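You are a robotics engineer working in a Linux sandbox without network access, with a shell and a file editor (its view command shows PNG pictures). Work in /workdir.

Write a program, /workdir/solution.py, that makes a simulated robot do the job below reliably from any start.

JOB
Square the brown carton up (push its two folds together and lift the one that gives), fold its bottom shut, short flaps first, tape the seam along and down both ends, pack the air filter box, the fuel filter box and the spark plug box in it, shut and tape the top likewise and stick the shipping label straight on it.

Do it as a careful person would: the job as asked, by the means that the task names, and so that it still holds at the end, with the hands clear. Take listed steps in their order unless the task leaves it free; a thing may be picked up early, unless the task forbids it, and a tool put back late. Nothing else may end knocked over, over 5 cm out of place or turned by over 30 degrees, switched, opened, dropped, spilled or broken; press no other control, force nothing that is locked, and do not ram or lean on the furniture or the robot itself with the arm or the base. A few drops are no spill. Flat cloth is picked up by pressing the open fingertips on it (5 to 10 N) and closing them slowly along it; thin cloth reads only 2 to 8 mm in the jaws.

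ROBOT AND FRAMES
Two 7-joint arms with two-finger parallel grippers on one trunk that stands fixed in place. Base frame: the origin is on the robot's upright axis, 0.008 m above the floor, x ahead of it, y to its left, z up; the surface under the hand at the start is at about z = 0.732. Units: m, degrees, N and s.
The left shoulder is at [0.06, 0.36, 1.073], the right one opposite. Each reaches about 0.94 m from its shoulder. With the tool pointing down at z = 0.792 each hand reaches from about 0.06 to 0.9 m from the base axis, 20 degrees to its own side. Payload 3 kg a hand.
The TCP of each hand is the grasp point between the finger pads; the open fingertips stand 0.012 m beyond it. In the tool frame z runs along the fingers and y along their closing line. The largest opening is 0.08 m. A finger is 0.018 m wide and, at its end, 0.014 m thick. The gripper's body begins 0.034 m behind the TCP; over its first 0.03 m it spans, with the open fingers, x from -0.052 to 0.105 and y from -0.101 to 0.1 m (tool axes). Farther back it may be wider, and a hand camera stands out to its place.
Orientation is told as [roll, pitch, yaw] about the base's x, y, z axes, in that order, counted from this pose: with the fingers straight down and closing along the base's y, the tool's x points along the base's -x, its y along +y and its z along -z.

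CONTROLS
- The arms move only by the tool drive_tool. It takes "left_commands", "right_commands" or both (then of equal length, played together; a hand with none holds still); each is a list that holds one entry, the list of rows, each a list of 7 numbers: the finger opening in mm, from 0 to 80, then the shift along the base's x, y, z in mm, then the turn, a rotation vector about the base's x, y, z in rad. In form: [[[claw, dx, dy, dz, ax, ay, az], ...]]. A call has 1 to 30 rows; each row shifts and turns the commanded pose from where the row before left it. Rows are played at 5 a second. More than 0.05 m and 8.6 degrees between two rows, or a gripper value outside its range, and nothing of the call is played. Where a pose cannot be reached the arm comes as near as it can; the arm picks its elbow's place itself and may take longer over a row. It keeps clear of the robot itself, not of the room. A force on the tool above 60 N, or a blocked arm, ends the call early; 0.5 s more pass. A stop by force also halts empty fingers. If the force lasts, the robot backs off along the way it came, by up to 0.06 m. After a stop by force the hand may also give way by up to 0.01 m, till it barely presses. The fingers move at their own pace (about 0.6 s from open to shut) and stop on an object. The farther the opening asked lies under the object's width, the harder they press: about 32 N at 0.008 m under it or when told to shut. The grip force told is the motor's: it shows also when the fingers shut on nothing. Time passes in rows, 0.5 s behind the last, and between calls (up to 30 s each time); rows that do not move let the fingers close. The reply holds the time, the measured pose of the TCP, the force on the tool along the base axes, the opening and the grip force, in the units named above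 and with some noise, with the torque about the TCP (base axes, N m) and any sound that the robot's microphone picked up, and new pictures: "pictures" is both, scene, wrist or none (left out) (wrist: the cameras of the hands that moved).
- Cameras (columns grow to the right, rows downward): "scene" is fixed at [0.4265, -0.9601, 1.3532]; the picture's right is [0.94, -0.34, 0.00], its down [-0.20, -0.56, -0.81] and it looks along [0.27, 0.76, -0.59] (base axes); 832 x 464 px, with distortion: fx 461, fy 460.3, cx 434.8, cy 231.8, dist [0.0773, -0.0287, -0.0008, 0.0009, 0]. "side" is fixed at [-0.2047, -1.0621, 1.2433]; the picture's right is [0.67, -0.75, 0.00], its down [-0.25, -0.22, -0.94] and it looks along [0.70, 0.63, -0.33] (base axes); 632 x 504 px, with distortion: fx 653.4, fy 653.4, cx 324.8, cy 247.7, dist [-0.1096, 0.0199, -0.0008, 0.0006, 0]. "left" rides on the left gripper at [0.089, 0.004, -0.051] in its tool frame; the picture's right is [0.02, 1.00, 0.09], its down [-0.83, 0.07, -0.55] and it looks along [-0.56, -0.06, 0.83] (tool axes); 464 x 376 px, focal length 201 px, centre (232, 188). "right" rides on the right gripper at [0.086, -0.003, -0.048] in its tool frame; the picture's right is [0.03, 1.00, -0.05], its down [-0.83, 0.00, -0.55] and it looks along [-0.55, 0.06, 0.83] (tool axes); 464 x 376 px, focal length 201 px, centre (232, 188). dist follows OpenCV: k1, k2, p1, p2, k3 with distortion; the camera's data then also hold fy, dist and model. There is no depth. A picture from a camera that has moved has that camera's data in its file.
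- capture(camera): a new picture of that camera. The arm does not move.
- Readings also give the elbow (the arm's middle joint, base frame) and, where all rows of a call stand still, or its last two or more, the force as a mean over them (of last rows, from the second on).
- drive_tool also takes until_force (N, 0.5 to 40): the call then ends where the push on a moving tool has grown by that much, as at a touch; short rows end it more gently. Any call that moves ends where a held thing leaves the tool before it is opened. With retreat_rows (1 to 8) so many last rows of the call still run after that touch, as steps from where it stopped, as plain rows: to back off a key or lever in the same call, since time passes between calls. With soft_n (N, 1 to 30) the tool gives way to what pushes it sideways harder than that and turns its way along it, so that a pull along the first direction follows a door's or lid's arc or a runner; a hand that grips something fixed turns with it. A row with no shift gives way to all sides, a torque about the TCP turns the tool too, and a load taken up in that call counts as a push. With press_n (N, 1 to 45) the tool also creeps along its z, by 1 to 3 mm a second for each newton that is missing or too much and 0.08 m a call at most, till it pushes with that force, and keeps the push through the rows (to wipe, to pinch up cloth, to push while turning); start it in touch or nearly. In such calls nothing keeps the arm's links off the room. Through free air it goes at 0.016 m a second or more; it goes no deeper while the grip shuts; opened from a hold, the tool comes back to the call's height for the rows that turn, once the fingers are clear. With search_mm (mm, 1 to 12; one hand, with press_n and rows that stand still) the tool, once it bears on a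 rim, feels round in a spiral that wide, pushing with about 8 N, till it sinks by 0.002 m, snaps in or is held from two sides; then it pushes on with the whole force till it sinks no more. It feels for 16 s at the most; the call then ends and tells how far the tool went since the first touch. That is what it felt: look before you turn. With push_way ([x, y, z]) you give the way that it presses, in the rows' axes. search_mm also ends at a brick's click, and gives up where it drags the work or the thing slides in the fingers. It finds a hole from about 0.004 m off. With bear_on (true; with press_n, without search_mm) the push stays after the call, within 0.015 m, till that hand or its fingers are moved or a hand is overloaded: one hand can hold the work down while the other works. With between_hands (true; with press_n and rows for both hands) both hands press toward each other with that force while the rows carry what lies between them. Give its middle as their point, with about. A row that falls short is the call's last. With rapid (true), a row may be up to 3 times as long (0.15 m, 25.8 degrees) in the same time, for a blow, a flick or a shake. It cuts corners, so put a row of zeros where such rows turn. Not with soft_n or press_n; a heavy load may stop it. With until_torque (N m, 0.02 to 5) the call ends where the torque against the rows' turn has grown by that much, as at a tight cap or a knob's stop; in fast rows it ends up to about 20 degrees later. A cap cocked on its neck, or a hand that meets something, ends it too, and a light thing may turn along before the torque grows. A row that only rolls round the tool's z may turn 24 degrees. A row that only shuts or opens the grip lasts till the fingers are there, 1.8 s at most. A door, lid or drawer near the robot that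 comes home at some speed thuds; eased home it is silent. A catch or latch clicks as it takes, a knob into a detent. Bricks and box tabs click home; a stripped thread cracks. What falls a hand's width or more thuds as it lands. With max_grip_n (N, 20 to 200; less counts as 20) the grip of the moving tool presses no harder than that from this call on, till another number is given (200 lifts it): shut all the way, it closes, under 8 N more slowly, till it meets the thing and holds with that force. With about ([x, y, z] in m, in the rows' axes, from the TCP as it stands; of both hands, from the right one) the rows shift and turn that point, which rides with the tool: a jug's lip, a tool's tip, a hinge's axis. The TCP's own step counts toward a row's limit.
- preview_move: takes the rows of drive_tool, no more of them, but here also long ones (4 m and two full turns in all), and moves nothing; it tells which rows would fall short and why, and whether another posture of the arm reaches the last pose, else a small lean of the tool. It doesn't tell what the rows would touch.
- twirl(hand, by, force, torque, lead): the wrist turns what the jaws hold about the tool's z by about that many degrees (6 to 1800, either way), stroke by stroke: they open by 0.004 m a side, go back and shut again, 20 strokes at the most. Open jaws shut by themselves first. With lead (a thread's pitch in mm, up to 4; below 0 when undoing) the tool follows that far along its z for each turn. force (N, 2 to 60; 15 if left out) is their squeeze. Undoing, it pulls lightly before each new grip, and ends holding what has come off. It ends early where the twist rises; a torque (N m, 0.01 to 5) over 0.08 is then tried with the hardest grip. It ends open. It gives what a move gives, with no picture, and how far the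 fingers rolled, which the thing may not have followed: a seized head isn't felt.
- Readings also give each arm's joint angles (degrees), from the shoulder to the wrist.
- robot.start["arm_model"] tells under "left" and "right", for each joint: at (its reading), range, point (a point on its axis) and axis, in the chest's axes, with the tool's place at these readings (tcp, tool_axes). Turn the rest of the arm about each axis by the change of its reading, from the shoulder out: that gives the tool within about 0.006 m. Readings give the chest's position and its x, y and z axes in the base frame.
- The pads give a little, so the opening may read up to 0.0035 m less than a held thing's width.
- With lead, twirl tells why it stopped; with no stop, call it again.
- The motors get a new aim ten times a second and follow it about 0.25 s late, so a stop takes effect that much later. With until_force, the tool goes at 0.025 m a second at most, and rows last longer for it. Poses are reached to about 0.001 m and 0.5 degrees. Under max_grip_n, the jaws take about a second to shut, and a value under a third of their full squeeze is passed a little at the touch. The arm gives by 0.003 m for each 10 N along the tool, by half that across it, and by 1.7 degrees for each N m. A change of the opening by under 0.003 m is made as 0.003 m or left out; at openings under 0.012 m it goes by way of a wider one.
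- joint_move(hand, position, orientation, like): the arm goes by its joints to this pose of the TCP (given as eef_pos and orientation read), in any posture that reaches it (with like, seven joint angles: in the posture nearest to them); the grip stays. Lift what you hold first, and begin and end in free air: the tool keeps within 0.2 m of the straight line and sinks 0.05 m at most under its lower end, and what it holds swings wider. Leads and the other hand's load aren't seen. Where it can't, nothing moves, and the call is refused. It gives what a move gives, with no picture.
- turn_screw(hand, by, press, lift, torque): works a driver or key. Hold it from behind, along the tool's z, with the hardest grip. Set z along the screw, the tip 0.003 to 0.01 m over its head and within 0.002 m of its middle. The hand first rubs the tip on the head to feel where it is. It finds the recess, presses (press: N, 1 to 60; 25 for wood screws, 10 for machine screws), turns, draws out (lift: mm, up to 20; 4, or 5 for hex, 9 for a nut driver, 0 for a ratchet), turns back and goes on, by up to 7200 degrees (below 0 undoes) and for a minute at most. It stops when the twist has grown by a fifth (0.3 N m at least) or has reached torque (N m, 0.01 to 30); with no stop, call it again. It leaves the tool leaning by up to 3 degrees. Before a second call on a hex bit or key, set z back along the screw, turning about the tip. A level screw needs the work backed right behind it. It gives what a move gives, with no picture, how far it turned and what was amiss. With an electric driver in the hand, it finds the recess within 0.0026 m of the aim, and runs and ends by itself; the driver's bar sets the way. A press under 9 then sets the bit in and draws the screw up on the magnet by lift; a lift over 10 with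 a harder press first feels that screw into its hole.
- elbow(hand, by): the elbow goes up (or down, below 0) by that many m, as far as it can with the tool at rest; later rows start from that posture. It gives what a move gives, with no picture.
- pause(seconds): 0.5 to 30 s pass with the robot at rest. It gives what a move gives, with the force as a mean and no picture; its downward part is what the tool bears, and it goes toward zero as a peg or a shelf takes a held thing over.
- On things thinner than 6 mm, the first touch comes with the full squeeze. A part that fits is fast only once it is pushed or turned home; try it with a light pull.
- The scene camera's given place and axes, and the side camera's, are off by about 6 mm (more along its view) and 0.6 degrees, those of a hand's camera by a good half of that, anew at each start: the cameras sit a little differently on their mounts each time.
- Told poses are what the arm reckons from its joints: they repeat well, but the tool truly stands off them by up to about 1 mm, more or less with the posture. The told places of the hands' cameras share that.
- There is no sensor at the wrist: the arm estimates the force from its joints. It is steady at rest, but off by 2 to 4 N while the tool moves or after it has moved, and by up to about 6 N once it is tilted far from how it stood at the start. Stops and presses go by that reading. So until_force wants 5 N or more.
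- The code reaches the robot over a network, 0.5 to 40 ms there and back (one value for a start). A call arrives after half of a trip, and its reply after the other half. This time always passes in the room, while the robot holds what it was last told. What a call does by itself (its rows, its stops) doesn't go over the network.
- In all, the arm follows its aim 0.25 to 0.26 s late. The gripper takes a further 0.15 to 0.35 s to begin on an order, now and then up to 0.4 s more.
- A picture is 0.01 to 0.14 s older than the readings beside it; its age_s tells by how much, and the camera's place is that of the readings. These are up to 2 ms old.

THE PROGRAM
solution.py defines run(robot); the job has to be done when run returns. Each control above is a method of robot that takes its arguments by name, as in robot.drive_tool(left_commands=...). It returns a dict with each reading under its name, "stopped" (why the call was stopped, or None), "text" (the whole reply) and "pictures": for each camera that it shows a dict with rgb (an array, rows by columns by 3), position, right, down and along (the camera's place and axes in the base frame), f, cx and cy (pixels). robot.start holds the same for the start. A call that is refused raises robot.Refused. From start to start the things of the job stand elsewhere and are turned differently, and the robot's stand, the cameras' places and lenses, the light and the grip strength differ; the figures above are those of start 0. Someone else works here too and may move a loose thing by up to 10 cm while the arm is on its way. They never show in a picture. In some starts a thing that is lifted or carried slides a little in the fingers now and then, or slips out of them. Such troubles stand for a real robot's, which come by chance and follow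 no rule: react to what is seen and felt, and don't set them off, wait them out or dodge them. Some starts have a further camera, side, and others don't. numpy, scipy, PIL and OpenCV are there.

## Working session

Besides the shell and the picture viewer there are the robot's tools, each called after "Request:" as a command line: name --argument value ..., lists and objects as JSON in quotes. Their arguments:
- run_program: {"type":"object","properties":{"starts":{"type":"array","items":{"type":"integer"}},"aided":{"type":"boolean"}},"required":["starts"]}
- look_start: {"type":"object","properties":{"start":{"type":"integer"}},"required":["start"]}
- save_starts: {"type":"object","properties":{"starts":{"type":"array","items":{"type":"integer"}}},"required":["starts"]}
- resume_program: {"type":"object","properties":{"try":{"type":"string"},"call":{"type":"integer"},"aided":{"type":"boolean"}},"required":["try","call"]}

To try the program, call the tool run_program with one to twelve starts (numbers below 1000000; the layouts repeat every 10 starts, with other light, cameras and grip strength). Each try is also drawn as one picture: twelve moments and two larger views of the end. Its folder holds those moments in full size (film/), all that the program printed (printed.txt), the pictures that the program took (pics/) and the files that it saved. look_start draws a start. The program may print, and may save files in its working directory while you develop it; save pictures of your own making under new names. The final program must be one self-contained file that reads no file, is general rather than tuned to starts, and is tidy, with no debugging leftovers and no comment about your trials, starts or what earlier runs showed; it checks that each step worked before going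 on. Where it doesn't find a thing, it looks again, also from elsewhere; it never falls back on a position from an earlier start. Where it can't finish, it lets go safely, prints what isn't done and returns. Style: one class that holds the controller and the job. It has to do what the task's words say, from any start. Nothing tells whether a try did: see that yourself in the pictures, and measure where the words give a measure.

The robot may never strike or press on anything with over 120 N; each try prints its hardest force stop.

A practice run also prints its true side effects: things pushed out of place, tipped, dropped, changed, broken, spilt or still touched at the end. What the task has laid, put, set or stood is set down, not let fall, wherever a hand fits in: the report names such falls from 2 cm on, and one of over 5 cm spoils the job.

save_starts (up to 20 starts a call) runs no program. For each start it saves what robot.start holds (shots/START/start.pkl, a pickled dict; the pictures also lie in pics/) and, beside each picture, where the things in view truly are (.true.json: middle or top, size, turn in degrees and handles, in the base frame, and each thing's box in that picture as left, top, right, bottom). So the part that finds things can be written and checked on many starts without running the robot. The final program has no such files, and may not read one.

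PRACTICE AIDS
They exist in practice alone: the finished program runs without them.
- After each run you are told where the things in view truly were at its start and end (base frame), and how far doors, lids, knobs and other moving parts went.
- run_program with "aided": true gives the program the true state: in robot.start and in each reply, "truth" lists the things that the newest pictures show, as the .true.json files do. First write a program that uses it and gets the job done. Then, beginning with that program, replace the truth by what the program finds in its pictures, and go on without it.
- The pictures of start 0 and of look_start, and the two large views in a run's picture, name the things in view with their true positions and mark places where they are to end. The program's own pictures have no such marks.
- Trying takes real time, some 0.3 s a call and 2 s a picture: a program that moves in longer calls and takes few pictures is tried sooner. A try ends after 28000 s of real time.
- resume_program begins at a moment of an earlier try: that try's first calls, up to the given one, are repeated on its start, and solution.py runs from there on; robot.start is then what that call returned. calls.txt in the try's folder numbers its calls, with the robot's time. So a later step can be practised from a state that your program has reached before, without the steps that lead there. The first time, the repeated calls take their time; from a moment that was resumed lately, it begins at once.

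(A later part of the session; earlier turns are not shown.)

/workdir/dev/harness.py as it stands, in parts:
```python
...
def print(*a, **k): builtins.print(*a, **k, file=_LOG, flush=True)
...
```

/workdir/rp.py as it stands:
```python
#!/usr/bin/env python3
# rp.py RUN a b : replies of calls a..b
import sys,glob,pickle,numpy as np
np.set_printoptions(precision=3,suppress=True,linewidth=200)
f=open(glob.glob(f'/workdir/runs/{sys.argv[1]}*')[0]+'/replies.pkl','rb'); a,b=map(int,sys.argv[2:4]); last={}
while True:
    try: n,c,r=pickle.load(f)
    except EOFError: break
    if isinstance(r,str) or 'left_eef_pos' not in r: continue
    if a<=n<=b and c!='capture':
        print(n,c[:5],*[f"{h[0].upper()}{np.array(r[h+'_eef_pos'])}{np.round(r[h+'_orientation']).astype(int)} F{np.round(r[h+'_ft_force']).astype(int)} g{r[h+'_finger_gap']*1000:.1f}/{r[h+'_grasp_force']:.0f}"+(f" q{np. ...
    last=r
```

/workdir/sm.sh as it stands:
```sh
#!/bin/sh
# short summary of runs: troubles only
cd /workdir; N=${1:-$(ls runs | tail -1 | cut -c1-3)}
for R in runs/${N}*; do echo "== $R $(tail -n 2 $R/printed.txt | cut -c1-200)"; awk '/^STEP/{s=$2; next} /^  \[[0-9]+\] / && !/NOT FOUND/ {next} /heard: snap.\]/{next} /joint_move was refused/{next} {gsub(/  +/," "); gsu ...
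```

Request:
run_program --starts '[30,31,32]' --aided true

```text
start 30: the program ran to its end; ended at 423 s after 265 calls; force stops 0; side effects: none; picture: runs/076_start30/film.png
truly, at the start (base frame, m): brown carton middle [0.659, -0.336, 0.734], turned -97.0 degrees; air filter box middle [0.63, -0.121, 0.751], turned -107.0 degrees; brown carton inside top [0.615, -0.33, 0.81], turned -97.0 degrees; fuel filter box middle [0.738, -0.162, 0.751], turned 170.0 degrees; spark plug box middle [0.693, 0.0, 0.745], turned 77.0 degrees; shipping label middle [0.796, -0.023, 0.807], turned -119.0 degrees; label feeder middle [0.819, -0.035, 0.769], turned -119.0 degrees; brown carton back bottom flap middle [0.552, -0.473, 0.743], turned to 0.0 degrees (shut 90.0, open 0.0); brown carton right bottom flap middle [0.552, -0.508, 0.736], turned to -0.0 degrees (shut 90.0, open 0.0); brown carton front bottom flap middle [0.571, -0.324, 0.734], turned to 0.0 degrees (shut 90.0, open 0.0); brown carton left bottom flap middle [0.58, -0.29, 0.74], turned to 0.0 degrees (shut 90.0, open 0.0); brown carton back wall middle [0.641, -0.484, 0.743], turned to 178.0 degrees (shut 90.0, open 0.0); brown carton right wall middle [0.636, -0.519, 0.736], turned to 2.0 degrees (shut 90.0, open 0.0); brown carton left wall middle [0.664, -0.301, 0.74], turned to 2.0 degrees (shut 90.0, open 0.0); brown carton left top flap middle [0.748, -0.311, 0.74], turned to 0.0 degrees (shut 90.0, open 0.0); brown carton back top flap middle [0.729, -0.495, 0.743], turned to 0.0 degrees (shut 90.0, open 0.0)
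truly, at the end (base frame, m): brown carton middle [0.659, -0.336, 0.734], turned -97.0 degrees; air filter box middle [0.781, 0.143, 0.751], turned -107.0 degrees; brown carton inside top [0.615, -0.33, 0.81], turned -97.0 degrees; fuel filter box middle [0.634, 0.136, 0.751], turned 171.0 degrees; spark plug box middle [0.693, 0.0, 0.745], turned 77.0 degrees; shipping label middle [0.796, -0.023, 0.807], turned -119.0 degrees; label feeder middle [0.819, -0.035, 0.769], turned -119.0 degrees; brown carton left wall middle [0.664, -0.301, 0.74], turned to 2.0 degrees (shut 90.0, open 0.0); brown carton left bottom flap middle [0.58, -0.29, 0.74], turned to 0.0 degrees (shut 90.0, open 0.0); brown carton left top flap middle [0.748, -0.311, 0.74], turned to 0.0 degrees (shut 90.0, open 0.0); brown carton front bottom flap middle [0.571, -0.324, 0.734], turned to 0.0 degrees (shut 90.0, open 0.0); brown carton front top flap middle [0.748, -0.347, 0.734], turned to 0.0 degrees (shut 90.0, open 0.0); brown carton back bottom flap middle [0.552, -0.473, 0.743], turned to 0.0 degrees (shut 90.0, open 0.0); brown carton right bottom flap middle [0.552, -0.508, 0.736], turned to -0.0 degrees (shut 90.0, open 0.0)
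truly, parts that move: brown carton back bottom flap turns from 90 (shut) to 0 (open) degrees: 0 at the start, 0 to 0 on the way, 0 at the end; brown carton right bottom flap turns from 90 (shut) to 0 (open) degrees: -0 at the start, -0 to -0 on the way, -0 at the end; brown carton front bottom flap turns from 90 (shut) to 0 (open) degrees: 0 at the start, 0 to 0 on the way, 0 at the end; brown carton left bottom flap turns from 90 (shut) to 0 (open) degrees: 0 at the start, 0 to 0 on the way, 0 at the end; brown carton back wall turns from 90 (shut) to 0 (open) degrees: 178 at the start, 178 to 178 on the way, 178 at the end; brown carton right wall turns from 90 (shut) to 0 (open) degrees: 2 at the start, 2 to 2 on the way, 2 at the end; brown carton left wall turns from 90 (shut) to 0 (open) degrees: 2 at the start, 2 to 2 on the way, 2 at the end; brown carton left top flap turns from 90 (shut) to 0 (open) degrees: 0 at the start, 0 to 0 on the way, 0 at the end

start 31: the program ran to its end; ended at 1267 s after 569 calls; force stops 0; side effects: air filter box broken; fuel filter box broken; picture: runs/076_start31/film.png
truly, at the start (base frame, m): air filter box middle [0.618, -0.2, 0.762], turned 130.0 degrees; brown carton inside top [0.712, -0.359, 0.822], turned -107.0 degrees; fuel filter box middle [0.798, -0.079, 0.762], turned -23.0 degrees; spark plug box middle [0.736, -0.163, 0.757], turned -96.0 degrees; shipping label middle [0.918, -0.122, 0.819], turned -97.0 degrees; brown carton back bottom flap middle [0.626, -0.489, 0.754], turned to 0.0 degrees (shut 90.0, open 0.0); brown carton right bottom flap middle [0.619, -0.524, 0.748], turned to -0.0 degrees (shut 90.0, open 0.0); brown carton front bottom flap middle [0.67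, -0.346, 0.745], turned to 0.0 degrees (shut 90.0, open 0.0); brown carton left bottom flap middle [0.684, -0.314, 0.752], turned to 0.0 degrees (shut 90.0, open 0.0); brown carton back wall middle [0.71, -0.516, 0.754], turned to 178.0 degrees (shut 90.0, open 0.0); brown carton right wall middle [0.7, -0.55, 0.748], turned to 2.0 degrees (shut 90.0, open 0.0)
truly, at the end (base frame, m): brown carton middle [0.657, -0.244, 0.796], turned 169.0 degrees; air filter box middle [0.671, -0.169, 0.766], turned 79.0 degrees; fuel filter box middle [0.672, -0.172, 0.803], turned -101.0 degrees; spark plug box middle [0.626, -0.163, 0.764], turned -102.0 degrees; shipping label middle [0.918, -0.122, 0.819], turned -97.0 degrees; brown carton left top flap middle [0.741, -0.183, 0.842], turned to 90.9 degrees (shut 90.0, open 0.0); brown carton back top flap middle [0.673, -0.13, 0.846], turned to 90.3 degrees (shut 90.0, open 0.0); brown carton left wall middle [0.778, -0.189, 0.796], turned to 87.5 degrees (shut 90.0, open 0.0); brown carton back wall middle [0.68, -0.092, 0.796], turned to 92.5 degrees (shut 90.0, open 0.0); brown carton front top flap middle [0.664, -0.207, 0.846], turned to 90.3 degrees (shut 90.0, open 0.0); brown carton left bottom flap middle [0.741, -0.183, 0.749], turned to 89.7 degrees (shut 90.0, open 0.0); label feeder middle [0.944, -0.126, 0.781], turned -97.0 degrees; brown carton right top flap middle [0.596, -0.153, 0.843], turned to 90.0 degrees (shut 90.0, open 0.0); brown carton back bottom flap middle [0.673, -0.13, 0.745], turned to 90.0 degrees (shut 90.0, open 0.0); brown carton front bottom flap middle [0.664, -0.207, 0.745], turned to 90.0 degrees (shut 90.0, open 0.0); brown carton right wall middle [0.559, -0.147, 0.796], turned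 to 87.5 degrees (shut 90.0, open 0.0)
truly, parts that move: brown carton back bottom flap turns from 90 (shut) to 0 (open) degrees: 0 at the start, -87.5 to 90.4 on the way, 90 at the end; brown carton right bottom flap turns from 90 (shut) to 0 (open) degrees: -0 at the start, -0 to 152.3 on the way, 89.7 at the end; brown carton front bottom flap turns from 90 (shut) to 0 (open) degrees: 0 at the start, -88.2 to 90.3 on the way, 90 at the end; brown carton left bottom flap turns from 90 (shut) to 0 (open) degrees: 0 at the start, 0 to 147.8 on the way, 89.7 at the end; brown carton back wall turns from 90 (shut) to 0 (open) degrees: 178 at the start, 45.1 to 178 on the way, 92.5 at the end; brown carton right wall turns from 90 (shut) to 0 (open) degrees: 2 at the start, 2 to 134.9 on the way, 87.5 at the end; brown carton right top flap turns from 90 (shut) to 0 (open) degrees: -0 at the start, -0 to 148.2 on the way, 90 at the end; brown carton back top flap turns from 90 (shut) to 0 (open) degrees: 0 at the start, -86.8 to 90.3 on the way, 90.3 at the end

start 32: the program ran to its end; ended at 861 s after 389 calls; force stops 0; side effects: none; picture: runs/076_start32/film.png
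truly, at the start (base frame, m): brown carton middle [0.738, -0.038, 0.744], turned -107.0 degrees; air filter box middle [0.62, 0.221, 0.761], turned 145.0 degrees; brown carton inside top [0.695, -0.026, 0.821], turned -107.0 degrees; fuel filter box middle [0.765, 0.164, 0.761], turned 137.0 degrees; spark plug box middle [0.752, 0.316, 0.756], turned 100.0 degrees; shipping label middle [0.933, 0.18, 0.817], turned -78.0 degrees; brown carton back bottom flap middle [0.609, -0.156, 0.753], turned to 0.0 degrees (shut 90.0, open 0.0); brown carton right bottom flap middle [0.603, -0.191, 0.747], turned to -0.0 degrees (shut 90.0, open 0.0); brown carton back wall middle [0.694, -0.182, 0.753], turned to 178.0 degrees (shut 90.0, open 0.0); brown carton front bottom flap middle [0.653, -0.013, 0.744], turned to 0.0 degrees (shut 90.0, open 0.0); brown carton left bottom flap middle [0.667, 0.02, 0.751], turned to 0.0 degrees (shut 90.0, open 0.0); brown carton left wall middle [0.748, -0.005, 0.751], turned to 2.0 degrees (shut 90.0, open 0.0); brown carton back top flap middle [0.779, -0.208, 0.753], turned to 0.0 degrees (shut 90.0, open 0.0); brown carton front top flap middle [0.823, -0.064, 0.744], turned to 0.0 degrees (shut 90.0, open 0.0); brown carton left top flap middle [0.829, -0.029, 0.751], turned to 0.0 degrees (shut 90.0, open 0.0)
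truly, at the end (base frame, m): brown carton middle [0.676, -0.162, 0.795], turned 163.0 degrees; air filter box middle [0.565, 0.312, 0.761], turned 115.0 degrees; brown carton inside top [0.698, -0.089, 0.75], turned 163.0 degrees; fuel filter box middle [0.684, 0.362, 0.761], turned 137.0 degrees; spark plug box middle [0.805, 0.338, 0.756], turned 100.0 degrees; shipping label middle [0.933, 0.18, 0.817], turned -78.0 degrees; brown carton back top flap middle [0.722, 0.015, 0.869], turned to -50.9 degrees (shut 90.0, open 0.0); brown carton right top flap middle [0.588, -0.056, 0.88], turned to 0.0 degrees (shut 90.0, open 0.0); brown carton back wall middle [0.714, -0.013, 0.795], turned to 92.5 degrees (shut 90.0, open 0.0); brown carton left top flap middle [0.802, -0.119, 0.88], turned to 0.0 degrees (shut 90.0, open 0.0); label feeder middle [0.959, 0.185, 0.78], turned -78.0 degrees; brown carton right wall middle [0.588, -0.056, 0.795], turned to 87.5 degrees (shut 90.0, open 0.0); brown carton back bottom flap middle [0.703, -0.05, 0.744], turned to 90.2 degrees (shut 90.0, open 0.0); brown carton right bottom flap middle [0.625, -0.065, 0.748], turned to 90.0 degrees (shut 90.0, open 0.0); brown carton left wall middle [0.802, -0.119, 0.795], turned to 87.5 degrees (shut 90.0, open 0.0); brown carton front top flap middle [0.668, -0.191, 0.869], turned to -51.3 degrees (shut 90.0, open 0.0)
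truly, parts that move: brown carton back bottom flap turns from 90 (shut) to 0 (open) degrees: 0 at the start, -86.9 to 90.3 on the way, 90.2 at the end; brown carton right bottom flap turns from 90 (shut) to 0 (open) degrees: -0 at the start, -0 to 148.6 on the way, 90 at the end; brown carton back wall turns from 90 (shut) to 0 (open) degrees: 178 at the start, 45 to 178 on the way, 92.5 at the end; brown carton front bottom flap turns from 90 (shut) to 0 (open) degrees: 0 at the start, -88.1 to 90.4 on the way, 90.3 at the end; brown carton left bottom flap turns from 90 (shut) to 0 (open) degrees: 0 at the start, 0 to 154.3 on the way, 91 at the end; brown carton left wall turns from 90 (shut) to 0 (open) degrees: 2 at the start, 2 to 135 on the way, 87.5 at the end; brown carton back top flap turns from 90 (shut) to 0 (open) degrees: 0 at the start, -86.6 to 1.9 on the way, -50.9 at the end; brown carton front top flap turns from 90 (shut) to 0 (open) degrees: 0 at the start, -87.2 to 1.9 on the way, -51.3 at the end
```

```bash
cd /workdir; ./sm.sh 076 24; for r in runs/076*; do grep -h -e confirm $r/log.txt | awk '{printf "%s/%s ", $3,$4}'; echo; grep -h release $r/log.txt | awk '{printf "%s %s>%s/%s  ", $3,$4,$6,$8}'; echo; done
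```

```text
== runs/076_start30 
0: [28] carton v[18, 20, 22, 24, 26, 28] [0.36, 0.36] NOT FOUND
1: [67] drive_tool F3 stopped in row 3 (right hand): the held thing left the tool; the commanded pose is now the measured one []
1:park: it slipped out of the fingers
1:park: the fingers met something over the spark plug box
1:park: the fingers met something over the spark plug box
1:park: the fingers met something over the spark plug box
1:park: the fingers met something over the spark plug box
1:make_room: the fingers met something over the spark plug box
1:park: the fingers met something over the spark plug box
1:park: the fingers met something over the spark plug box
1:park: the fingers met something over the spark plug box
1:park: the fingers met something over the spark plug box
1:make_room: the fingers met something over the spark plug box
1:park: the fingers met something over the spark plug box
1:park: the fingers met something over the spark plug box
1:park: the fingers met something over the spark plug box
1:park: the fingers met something over the spark plug box
1:make_room: the fingers met something over the spark plug box
1:RuntimeError: the fingers met something over the spark plug box
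== runs/076_start31 
0: [28] carton v[18, 20, 22, 24, 26, 28] [0.49, 0.49] NOT FOUND
1: [68] drive_tool F3 ['heard: crack']
1: [86] drive_tool F2 ['heard: crack']
9:tape_seam: the tape does not lie as it should
18:peel_label: the fingers met the feeder
18:peel_label: the fingers met the feeder
18:peel_label: the fingers met the feeder
18:RuntimeError: the fingers met the feeder
== runs/076_start32 
12:pack: the spark plug box is out of reach
12:pack: the spark plug box is out of reach
12:pack: the spark plug box is out of reach
12:RuntimeError: the spark plug box is out of reach

air 50.8>50.0/16  fue 38.5>42.4/17  
0.92/2 0.78/2 0.79/1 0.63/1 0.81/1 0.85/0 0.91/3 0.70/2 0.89/1 0.76/2 0.82/0 
spa 25.7>25.2/22  air 50.6>44.7/18  fue 38.3>31.0/22  spa 25.8>25.2/22  air 49.2>42.6/21  fue 35.1>31.0/22  
0.84/2 0.89/1 0.78/2 0.86/1 0.86/0 0.77/0 0.85/5 0.65/4 0.96/1 
air 51.7>50.3/16  spa 26.5>26.0/16  fue 39.5>38.7/17  
```

```bash
cd /workdir; ./rp.py 064_start23 199 204 | cut -c1-130 | sed 's/L\[[^R]*R\[/R[/'; cat > solution.py <<'E'
import numpy as np
def run(robot):
    out = open('log.txt', 'w')
    def fmt(r): return f"{r['right_finger_gap'] * 1000:.1f}/{r['right_grasp_force']:.1f}"
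    def ask(w, hold=0, **k): return robot.drive_tool(right_commands=[[[float(w), 0, 0, 0, 0, 0, 0]] * (1 + hold)], **k)
    print(fmt(ask(0, 2, max_grip_n=20)), file=out)
    for limit in (200, 20):
        ask(80, max_grip_n=limit)
        print('\nlimit', limit, file=out)
        for w in [*np.arange(23.2, 20.9, -0.15), 20.5, 20, 19, 18, 16]:
            ask(w + 7); print(f'{w:.2f}>', fmt(ask(w)), fmt(ask(w)), fmt(robot.pause(seconds=1)), end=' | ', file=out, flush=True)
    print('\ncreep', file=out)
    ask(80, max_grip_n=200); ask(30)
    for w in np.arange(23.2, 18, -0.2): print(f'{w:.1f}>', fmt(ask(w, 1)), end=' ', file=out)
    print('\nfrom shut', file=out)
    for w in np.arange(22.8, 20.4, -0.3): ask(0, 1); print(f'{w:.1f}>', fmt(ask(w, 1)), fmt(robot.pause(seconds=1)), end=' | ', file=out)
    ask(60); out.flush()
    raise SystemExit('test only')
E
```

```text
199 joint R[ 0.726 -0.534  0.866][ 0 -8  9] F[-1 -1  0] g80.1/0 
201 drive R[ 0.727 -0.533  0.807][ 0 -8  9] F[-1 -1 -1] g62.3/0 
202 drive R[ 0.727 -0.533  0.777][ 0 -8  9] F[-1  0  0] g59.4/0 
203 drive R[ 0.727 -0.533  0.777][ 0 -8  9] F[-2  0  0] g22.0/66 
204 drive R[ 0.727 -0.533  0.801][ 0 -8  9] F[-2 -2 -7] g22.0/66 
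```

```bash
cd /workdir && ls && cat solution.py | tail -60 && wc -l src/*.py
```

```text
__pycache__
build.sh
dev
gp.py
lg.sh
mk.sh
mont.py
pics
rp.py
runs
shots
sm.sh
solution.py
src
start0
summ.py
import numpy as np
def run(robot):
    out = open('log.txt', 'w')
    def fmt(r): return f"{r['right_finger_gap'] * 1000:.1f}/{r['right_grasp_force']:.1f}"
    def ask(w, hold=0, **k): return robot.drive_tool(right_commands=[[[float(w), 0, 0, 0, 0, 0, 0]] * (1 + hold)], **k)
    print(fmt(ask(0, 2, max_grip_n=20)), file=out)
    for limit in (200, 20):
        ask(80, max_grip_n=limit)
        print('\nlimit', limit, file=out)
        for w in [*np.arange(23.2, 20.9, -0.15), 20.5, 20, 19, 18, 16]:
            ask(w + 7); print(f'{w:.2f}>', fmt(ask(w)), fmt(ask(w)), fmt(robot.pause(seconds=1)), end=' | ', file=out, flush=True)
    print('\ncreep', file=out)
    ask(80, max_grip_n=200); ask(30)
    for w in np.arange(23.2, 18, -0.2): print(f'{w:.1f}>', fmt(ask(w, 1)), end=' ', file=out)
    print('\nfrom shut', file=out)
    for w in np.arange(22.8, 20.4, -0.3): ask(0, 1); print(f'{w:.1f}>', fmt(ask(w, 1)), fmt(robot.pause(seconds=1)), end=' | ', file=out)
    ask(60); out.flush()
    raise SystemExit('test only')
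  226 src/a_base.py
  156 src/b_paths.py
  289 src/c_vision.py
  179 src/d_control.py
  233 src/e_seeing.py
  115 src/f_planning.py
   96 src/g_handling.py
  411 src/h_job.py
 1705 total
```

Request:
resume_program --try "064_start23" --call 202

```text
start 23: the program crashed; ended at 755 s after 227 calls; force stops 0; side effects: none; picture: runs/077_start23/film.png
truly, at the start (base frame, m): brown carton middle [0.74, 0.001, 0.749], turned -104.0 degrees; air filter box middle [0.659, 0.205, 0.767], turned -112.0 degrees; brown carton inside top [0.696, 0.012, 0.825], turned -104.0 degrees; fuel filter box middle [0.793, 0.19, 0.767], turned 109.0 degrees; spark plug box middle [0.747, 0.299, 0.761], turned 175.0 degrees; shipping label middle [0.91, 0.198, 0.822], turned -93.0 degrees; brown carton back bottom flap middle [0.618, -0.124, 0.758], turned to 0.0 degrees (shut 90.0, open 0.0); brown carton right bottom flap middle [0.613, -0.159, 0.751], turned to -0.0 degrees (shut 90.0, open 0.0); brown carton front bottom flap middle [0.653, 0.022, 0.749], turned to 0.0 degrees (shut 90.0, open 0.0); brown carton back wall middle [0.704, -0.145, 0.758], turned to 178.0 degrees (shut 90.0, open 0.0); brown carton left bottom flap middle [0.665, 0.055, 0.755], turned to 0.0 degrees (shut 90.0, open 0.0); brown carton right wall middle [0.696, -0.179, 0.751], turned to 2.0 degrees (shut 90.0, open 0.0); brown carton left wall middle [0.748, 0.035, 0.755], turned to 2.0 degrees (shut 90.0, open 0.0); brown carton back top flap middle [0.79, -0.166, 0.758], turned to 0.0 degrees (shut 90.0, open 0.0); brown carton right top flap middle [0.778, -0.199, 0.751], turned to -0.0 degrees (shut 90.0, open 0.0); brown carton front top flap middle [0.826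, -0.02, 0.749], turned to 0.0 degrees (shut 90.0, open 0.0)
truly, at the end (base frame, m): brown carton middle [0.658, -0.188, 0.873], turned -11.0 degrees; air filter box middle [0.636, 0.384, 0.767], turned -111.0 degrees; brown carton inside top [0.672, -0.113, 0.918], turned -11.0 degrees; fuel filter box middle [0.848, 0.336, 0.767], turned 78.0 degrees; spark plug box middle [0.755, 0.36, 0.761], turned 176.0 degrees; shipping label middle [0.91, 0.198, 0.822], turned -93.0 degrees; red tape gun middle [0.786, -0.507, 0.776], turned 8.0 degrees; brown carton front bottom flap middle [0.663, -0.158, 0.947], turned to 53.3 degrees (shut 90.0, open 0.0); brown carton right bottom flap middle [0.748, -0.126, 0.92], turned to 91.0 degrees (shut 90.0, open 0.0); brown carton left bottom flap middle [0.603, -0.101, 0.919], turned to 92.0 degrees (shut 90.0, open 0.0); brown carton back bottom flap middle [0.687, -0.069, 0.947], turned to 53.3 degrees (shut 90.0, open 0.0); brown carton left wall middle [0.566, -0.092, 0.873], turned to 87.4 degrees (shut 90.0, open 0.0); brown carton front top flap middle [0.658, -0.187, 0.785], turned to 2.0 degrees (shut 90.0, open 0.0); brown carton back wall middle [0.693, -0.039, 0.873], turned to 92.6 degrees (shut 90.0, open 0.0); brown carton right top flap middle [0.785, -0.135, 0.789], turned to -0.0 degrees (shut 90.0, open 0.0); brown carton left top flap middle [0.566, -0.092, 0.789], turned to 0.0 degrees (shut 90.0, open 0.0)
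truly, parts that move: brown carton back bottom flap turns from 90 (shut) to 0 (open) degrees: 0 at the start, -86.6 to 90.3 on the way, 53.3 at the end; brown carton right bottom flap turns from 90 (shut) to 0 (open) degrees: -0 at the start, -0 to 149.8 on the way, 91 at the end; brown carton front bottom flap turns from 90 (shut) to 0 (open) degrees: 0 at the start, -88.8 to 90.4 on the way, 53.3 at the end; brown carton back wall turns from 90 (shut) to 0 (open) degrees: 178 at the start, 45 to 178 on the way, 92.6 at the end; brown carton left bottom flap turns from 90 (shut) to 0 (open) degrees: 0 at the start, 0 to 151.4 on the way, 92 at the end; brown carton right wall turns from 90 (shut) to 0 (open) degrees: 2 at the start, 2 to 135 on the way, 87.4 at the end; brown carton left wall turns from 90 (shut) to 0 (open) degrees: 2 at the start, 2 to 135 on the way, 87.4 at the end; brown carton back top flap turns from 90 (shut) to 0 (open) degrees: 0 at the start, -0.4 to 1.1 on the way, -0.1 at the end
test only
```

```bash
cd /workdir && cat runs/077*/log.txt; echo
```

```text
22.0/20.0

limit 200
23.20> 22.7/0.0 22.7/0.1 22.7/0.0 | 23.05> 22.7/0.1 22.7/0.1 22.7/0.0 | 22.90> 22.7/0.2 22.7/0.0 22.7/0.0 | 22.75> 22.7/0.0 22.7/0.1 22.7/0.0 | 22.60> 22.7/0.1 22.7/0.1 22.7/0.0 | 22.45> 22.7/0.1 22.7/0.1 22.7/0.1 | 22.30> 22.7/0.0 22.7/0.0 22.7/0.0 | 22.15> 22.0/2.1 22.0/1.7 22.0/1.8 | 22.00> 22.0/0.4 22.0/0.6 22.0/0.5 | 21.85> 22.0/0.2 22.0/0.0 22.0/0.3 | 21.70> 22.0/0.0 22.0/0.2 22.0/0.1 | 21.55> 22.0/5.6 22.0/6.1 22.0/6.5 | 21.40> 22.0/6.7 22.0/7.0 22.0/7.0 | 21.25> 22.0/6.5 22.0/6.2 22.0/6.8 | 21.10> 22.0/26.3 22.0/12.6 22.0/12.6 | 20.95> 22.0/13.5 22.0/12.8 22.0/13.4 | 20.50> 22.0/13.3 22.0/13.9 22.0/13.2 | 20.00> 22.0/26.0 22.0/26.0 22.0/25.8 | 19.00> 22.0/39.5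 22.0/39.4 22.0/39.6 | 18.00> 22.0/46.2 22.0/46.0 22.0/46.3 | 16.00> 22.0/66.3 22.0/66.1 22.0/66.1 | 
limit 20
23.20> 23.1/0.1 23.1/0.1 23.1/0.0 | 23.05> 24.2/0.0 24.2/0.0 24.2/0.1 | 22.90> 24.2/0.0 24.2/0.0 24.2/0.0 | 22.75> 24.2/0.1 24.2/0.0 24.2/0.1 | 22.60> 23.3/0.1 23.3/0.0 23.3/0.0 | 22.45> 23.3/0.1 23.3/0.1 23.3/0.0 | 22.30> 23.3/0.0 23.3/0.0 23.3/0.0 | 22.15> 23.3/0.1 23.3/0.0 23.3/0.1 | 22.00> 23.3/0.1 23.3/0.1 23.3/0.0 | 21.85> 23.3/0.0 23.3/0.0 23.3/0.1 | 21.70> 22.4/0.1 22.4/0.1 22.4/0.1 | 21.55> 22.4/0.1 22.4/0.0 22.4/0.0 | 21.40> 22.4/0.0 22.4/0.1 22.4/0.0 | 21.25> 22.9/0.0 22.9/0.1 22.9/0.0 | 21.10> 22.0/19.4 22.0/12.7 22.0/13.7 | 20.95> 22.0/0.1 22.0/0.8 22.0/0.4 | 20.50> 22.2/0.0 22.0/17.6 22.0/17.4 | 20.00> 22.0/19.5 22.0/20.2 22.0/19.7 | 19.00> 22.0/19.9 22.0/19.7 22.0/19.7 | 18.00> 22.0/19.0 22.0/18.8 22.0/19.0 | 16.00> 22.0/19.0 22.0/18.5 22.0/18.8 | 
creep
23.2> 22.7/0.0 23.0> 22.7/0.2 22.8> 22.7/0.0 22.6> 22.7/0.2 22.4> 22.7/0.0 22.2> 22.7/0.1 22.0> 22.7/0.0 21.8> 22.7/0.1 21.6> 22.7/0.1 21.4> 22.7/0.1 21.2> 22.7/0.0 21.0> 22.7/0.0 20.8> 22.7/0.0 20.6> 22.0/15.1 20.4> 22.0/14.7 20.2> 22.0/20.1 20.0> 22.0/19.3 19.8> 22.0/26.4 19.6> 22.0/26.2 19.4> 22.0/33.0 19.2> 22.0/33.0 19.0> 22.0/33.0 18.8> 22.0/33.2 18.6> 22.0/32.9 18.4> 22.0/39.7 18.2> 22.0/39.6 
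from shut
22.8> 23.1/0.0 23.1/0.0 | 22.5> 22.0/0.0 22.0/0.2 | 22.2> 22.0/1.2 22.0/0.7 | 21.9> 22.0/0.4 22.0/0.1 | 21.6> 22.0/66.0 22.0/65.4 | 21.3> 22.0/6.4 22.0/6.6 | 21.0> 22.0/13.2 22.0/13.1 | 20.7> 22.0/13.2 22.0/13.9 | 20.4> 22.0/19.6 22.0/19.7 | 
```

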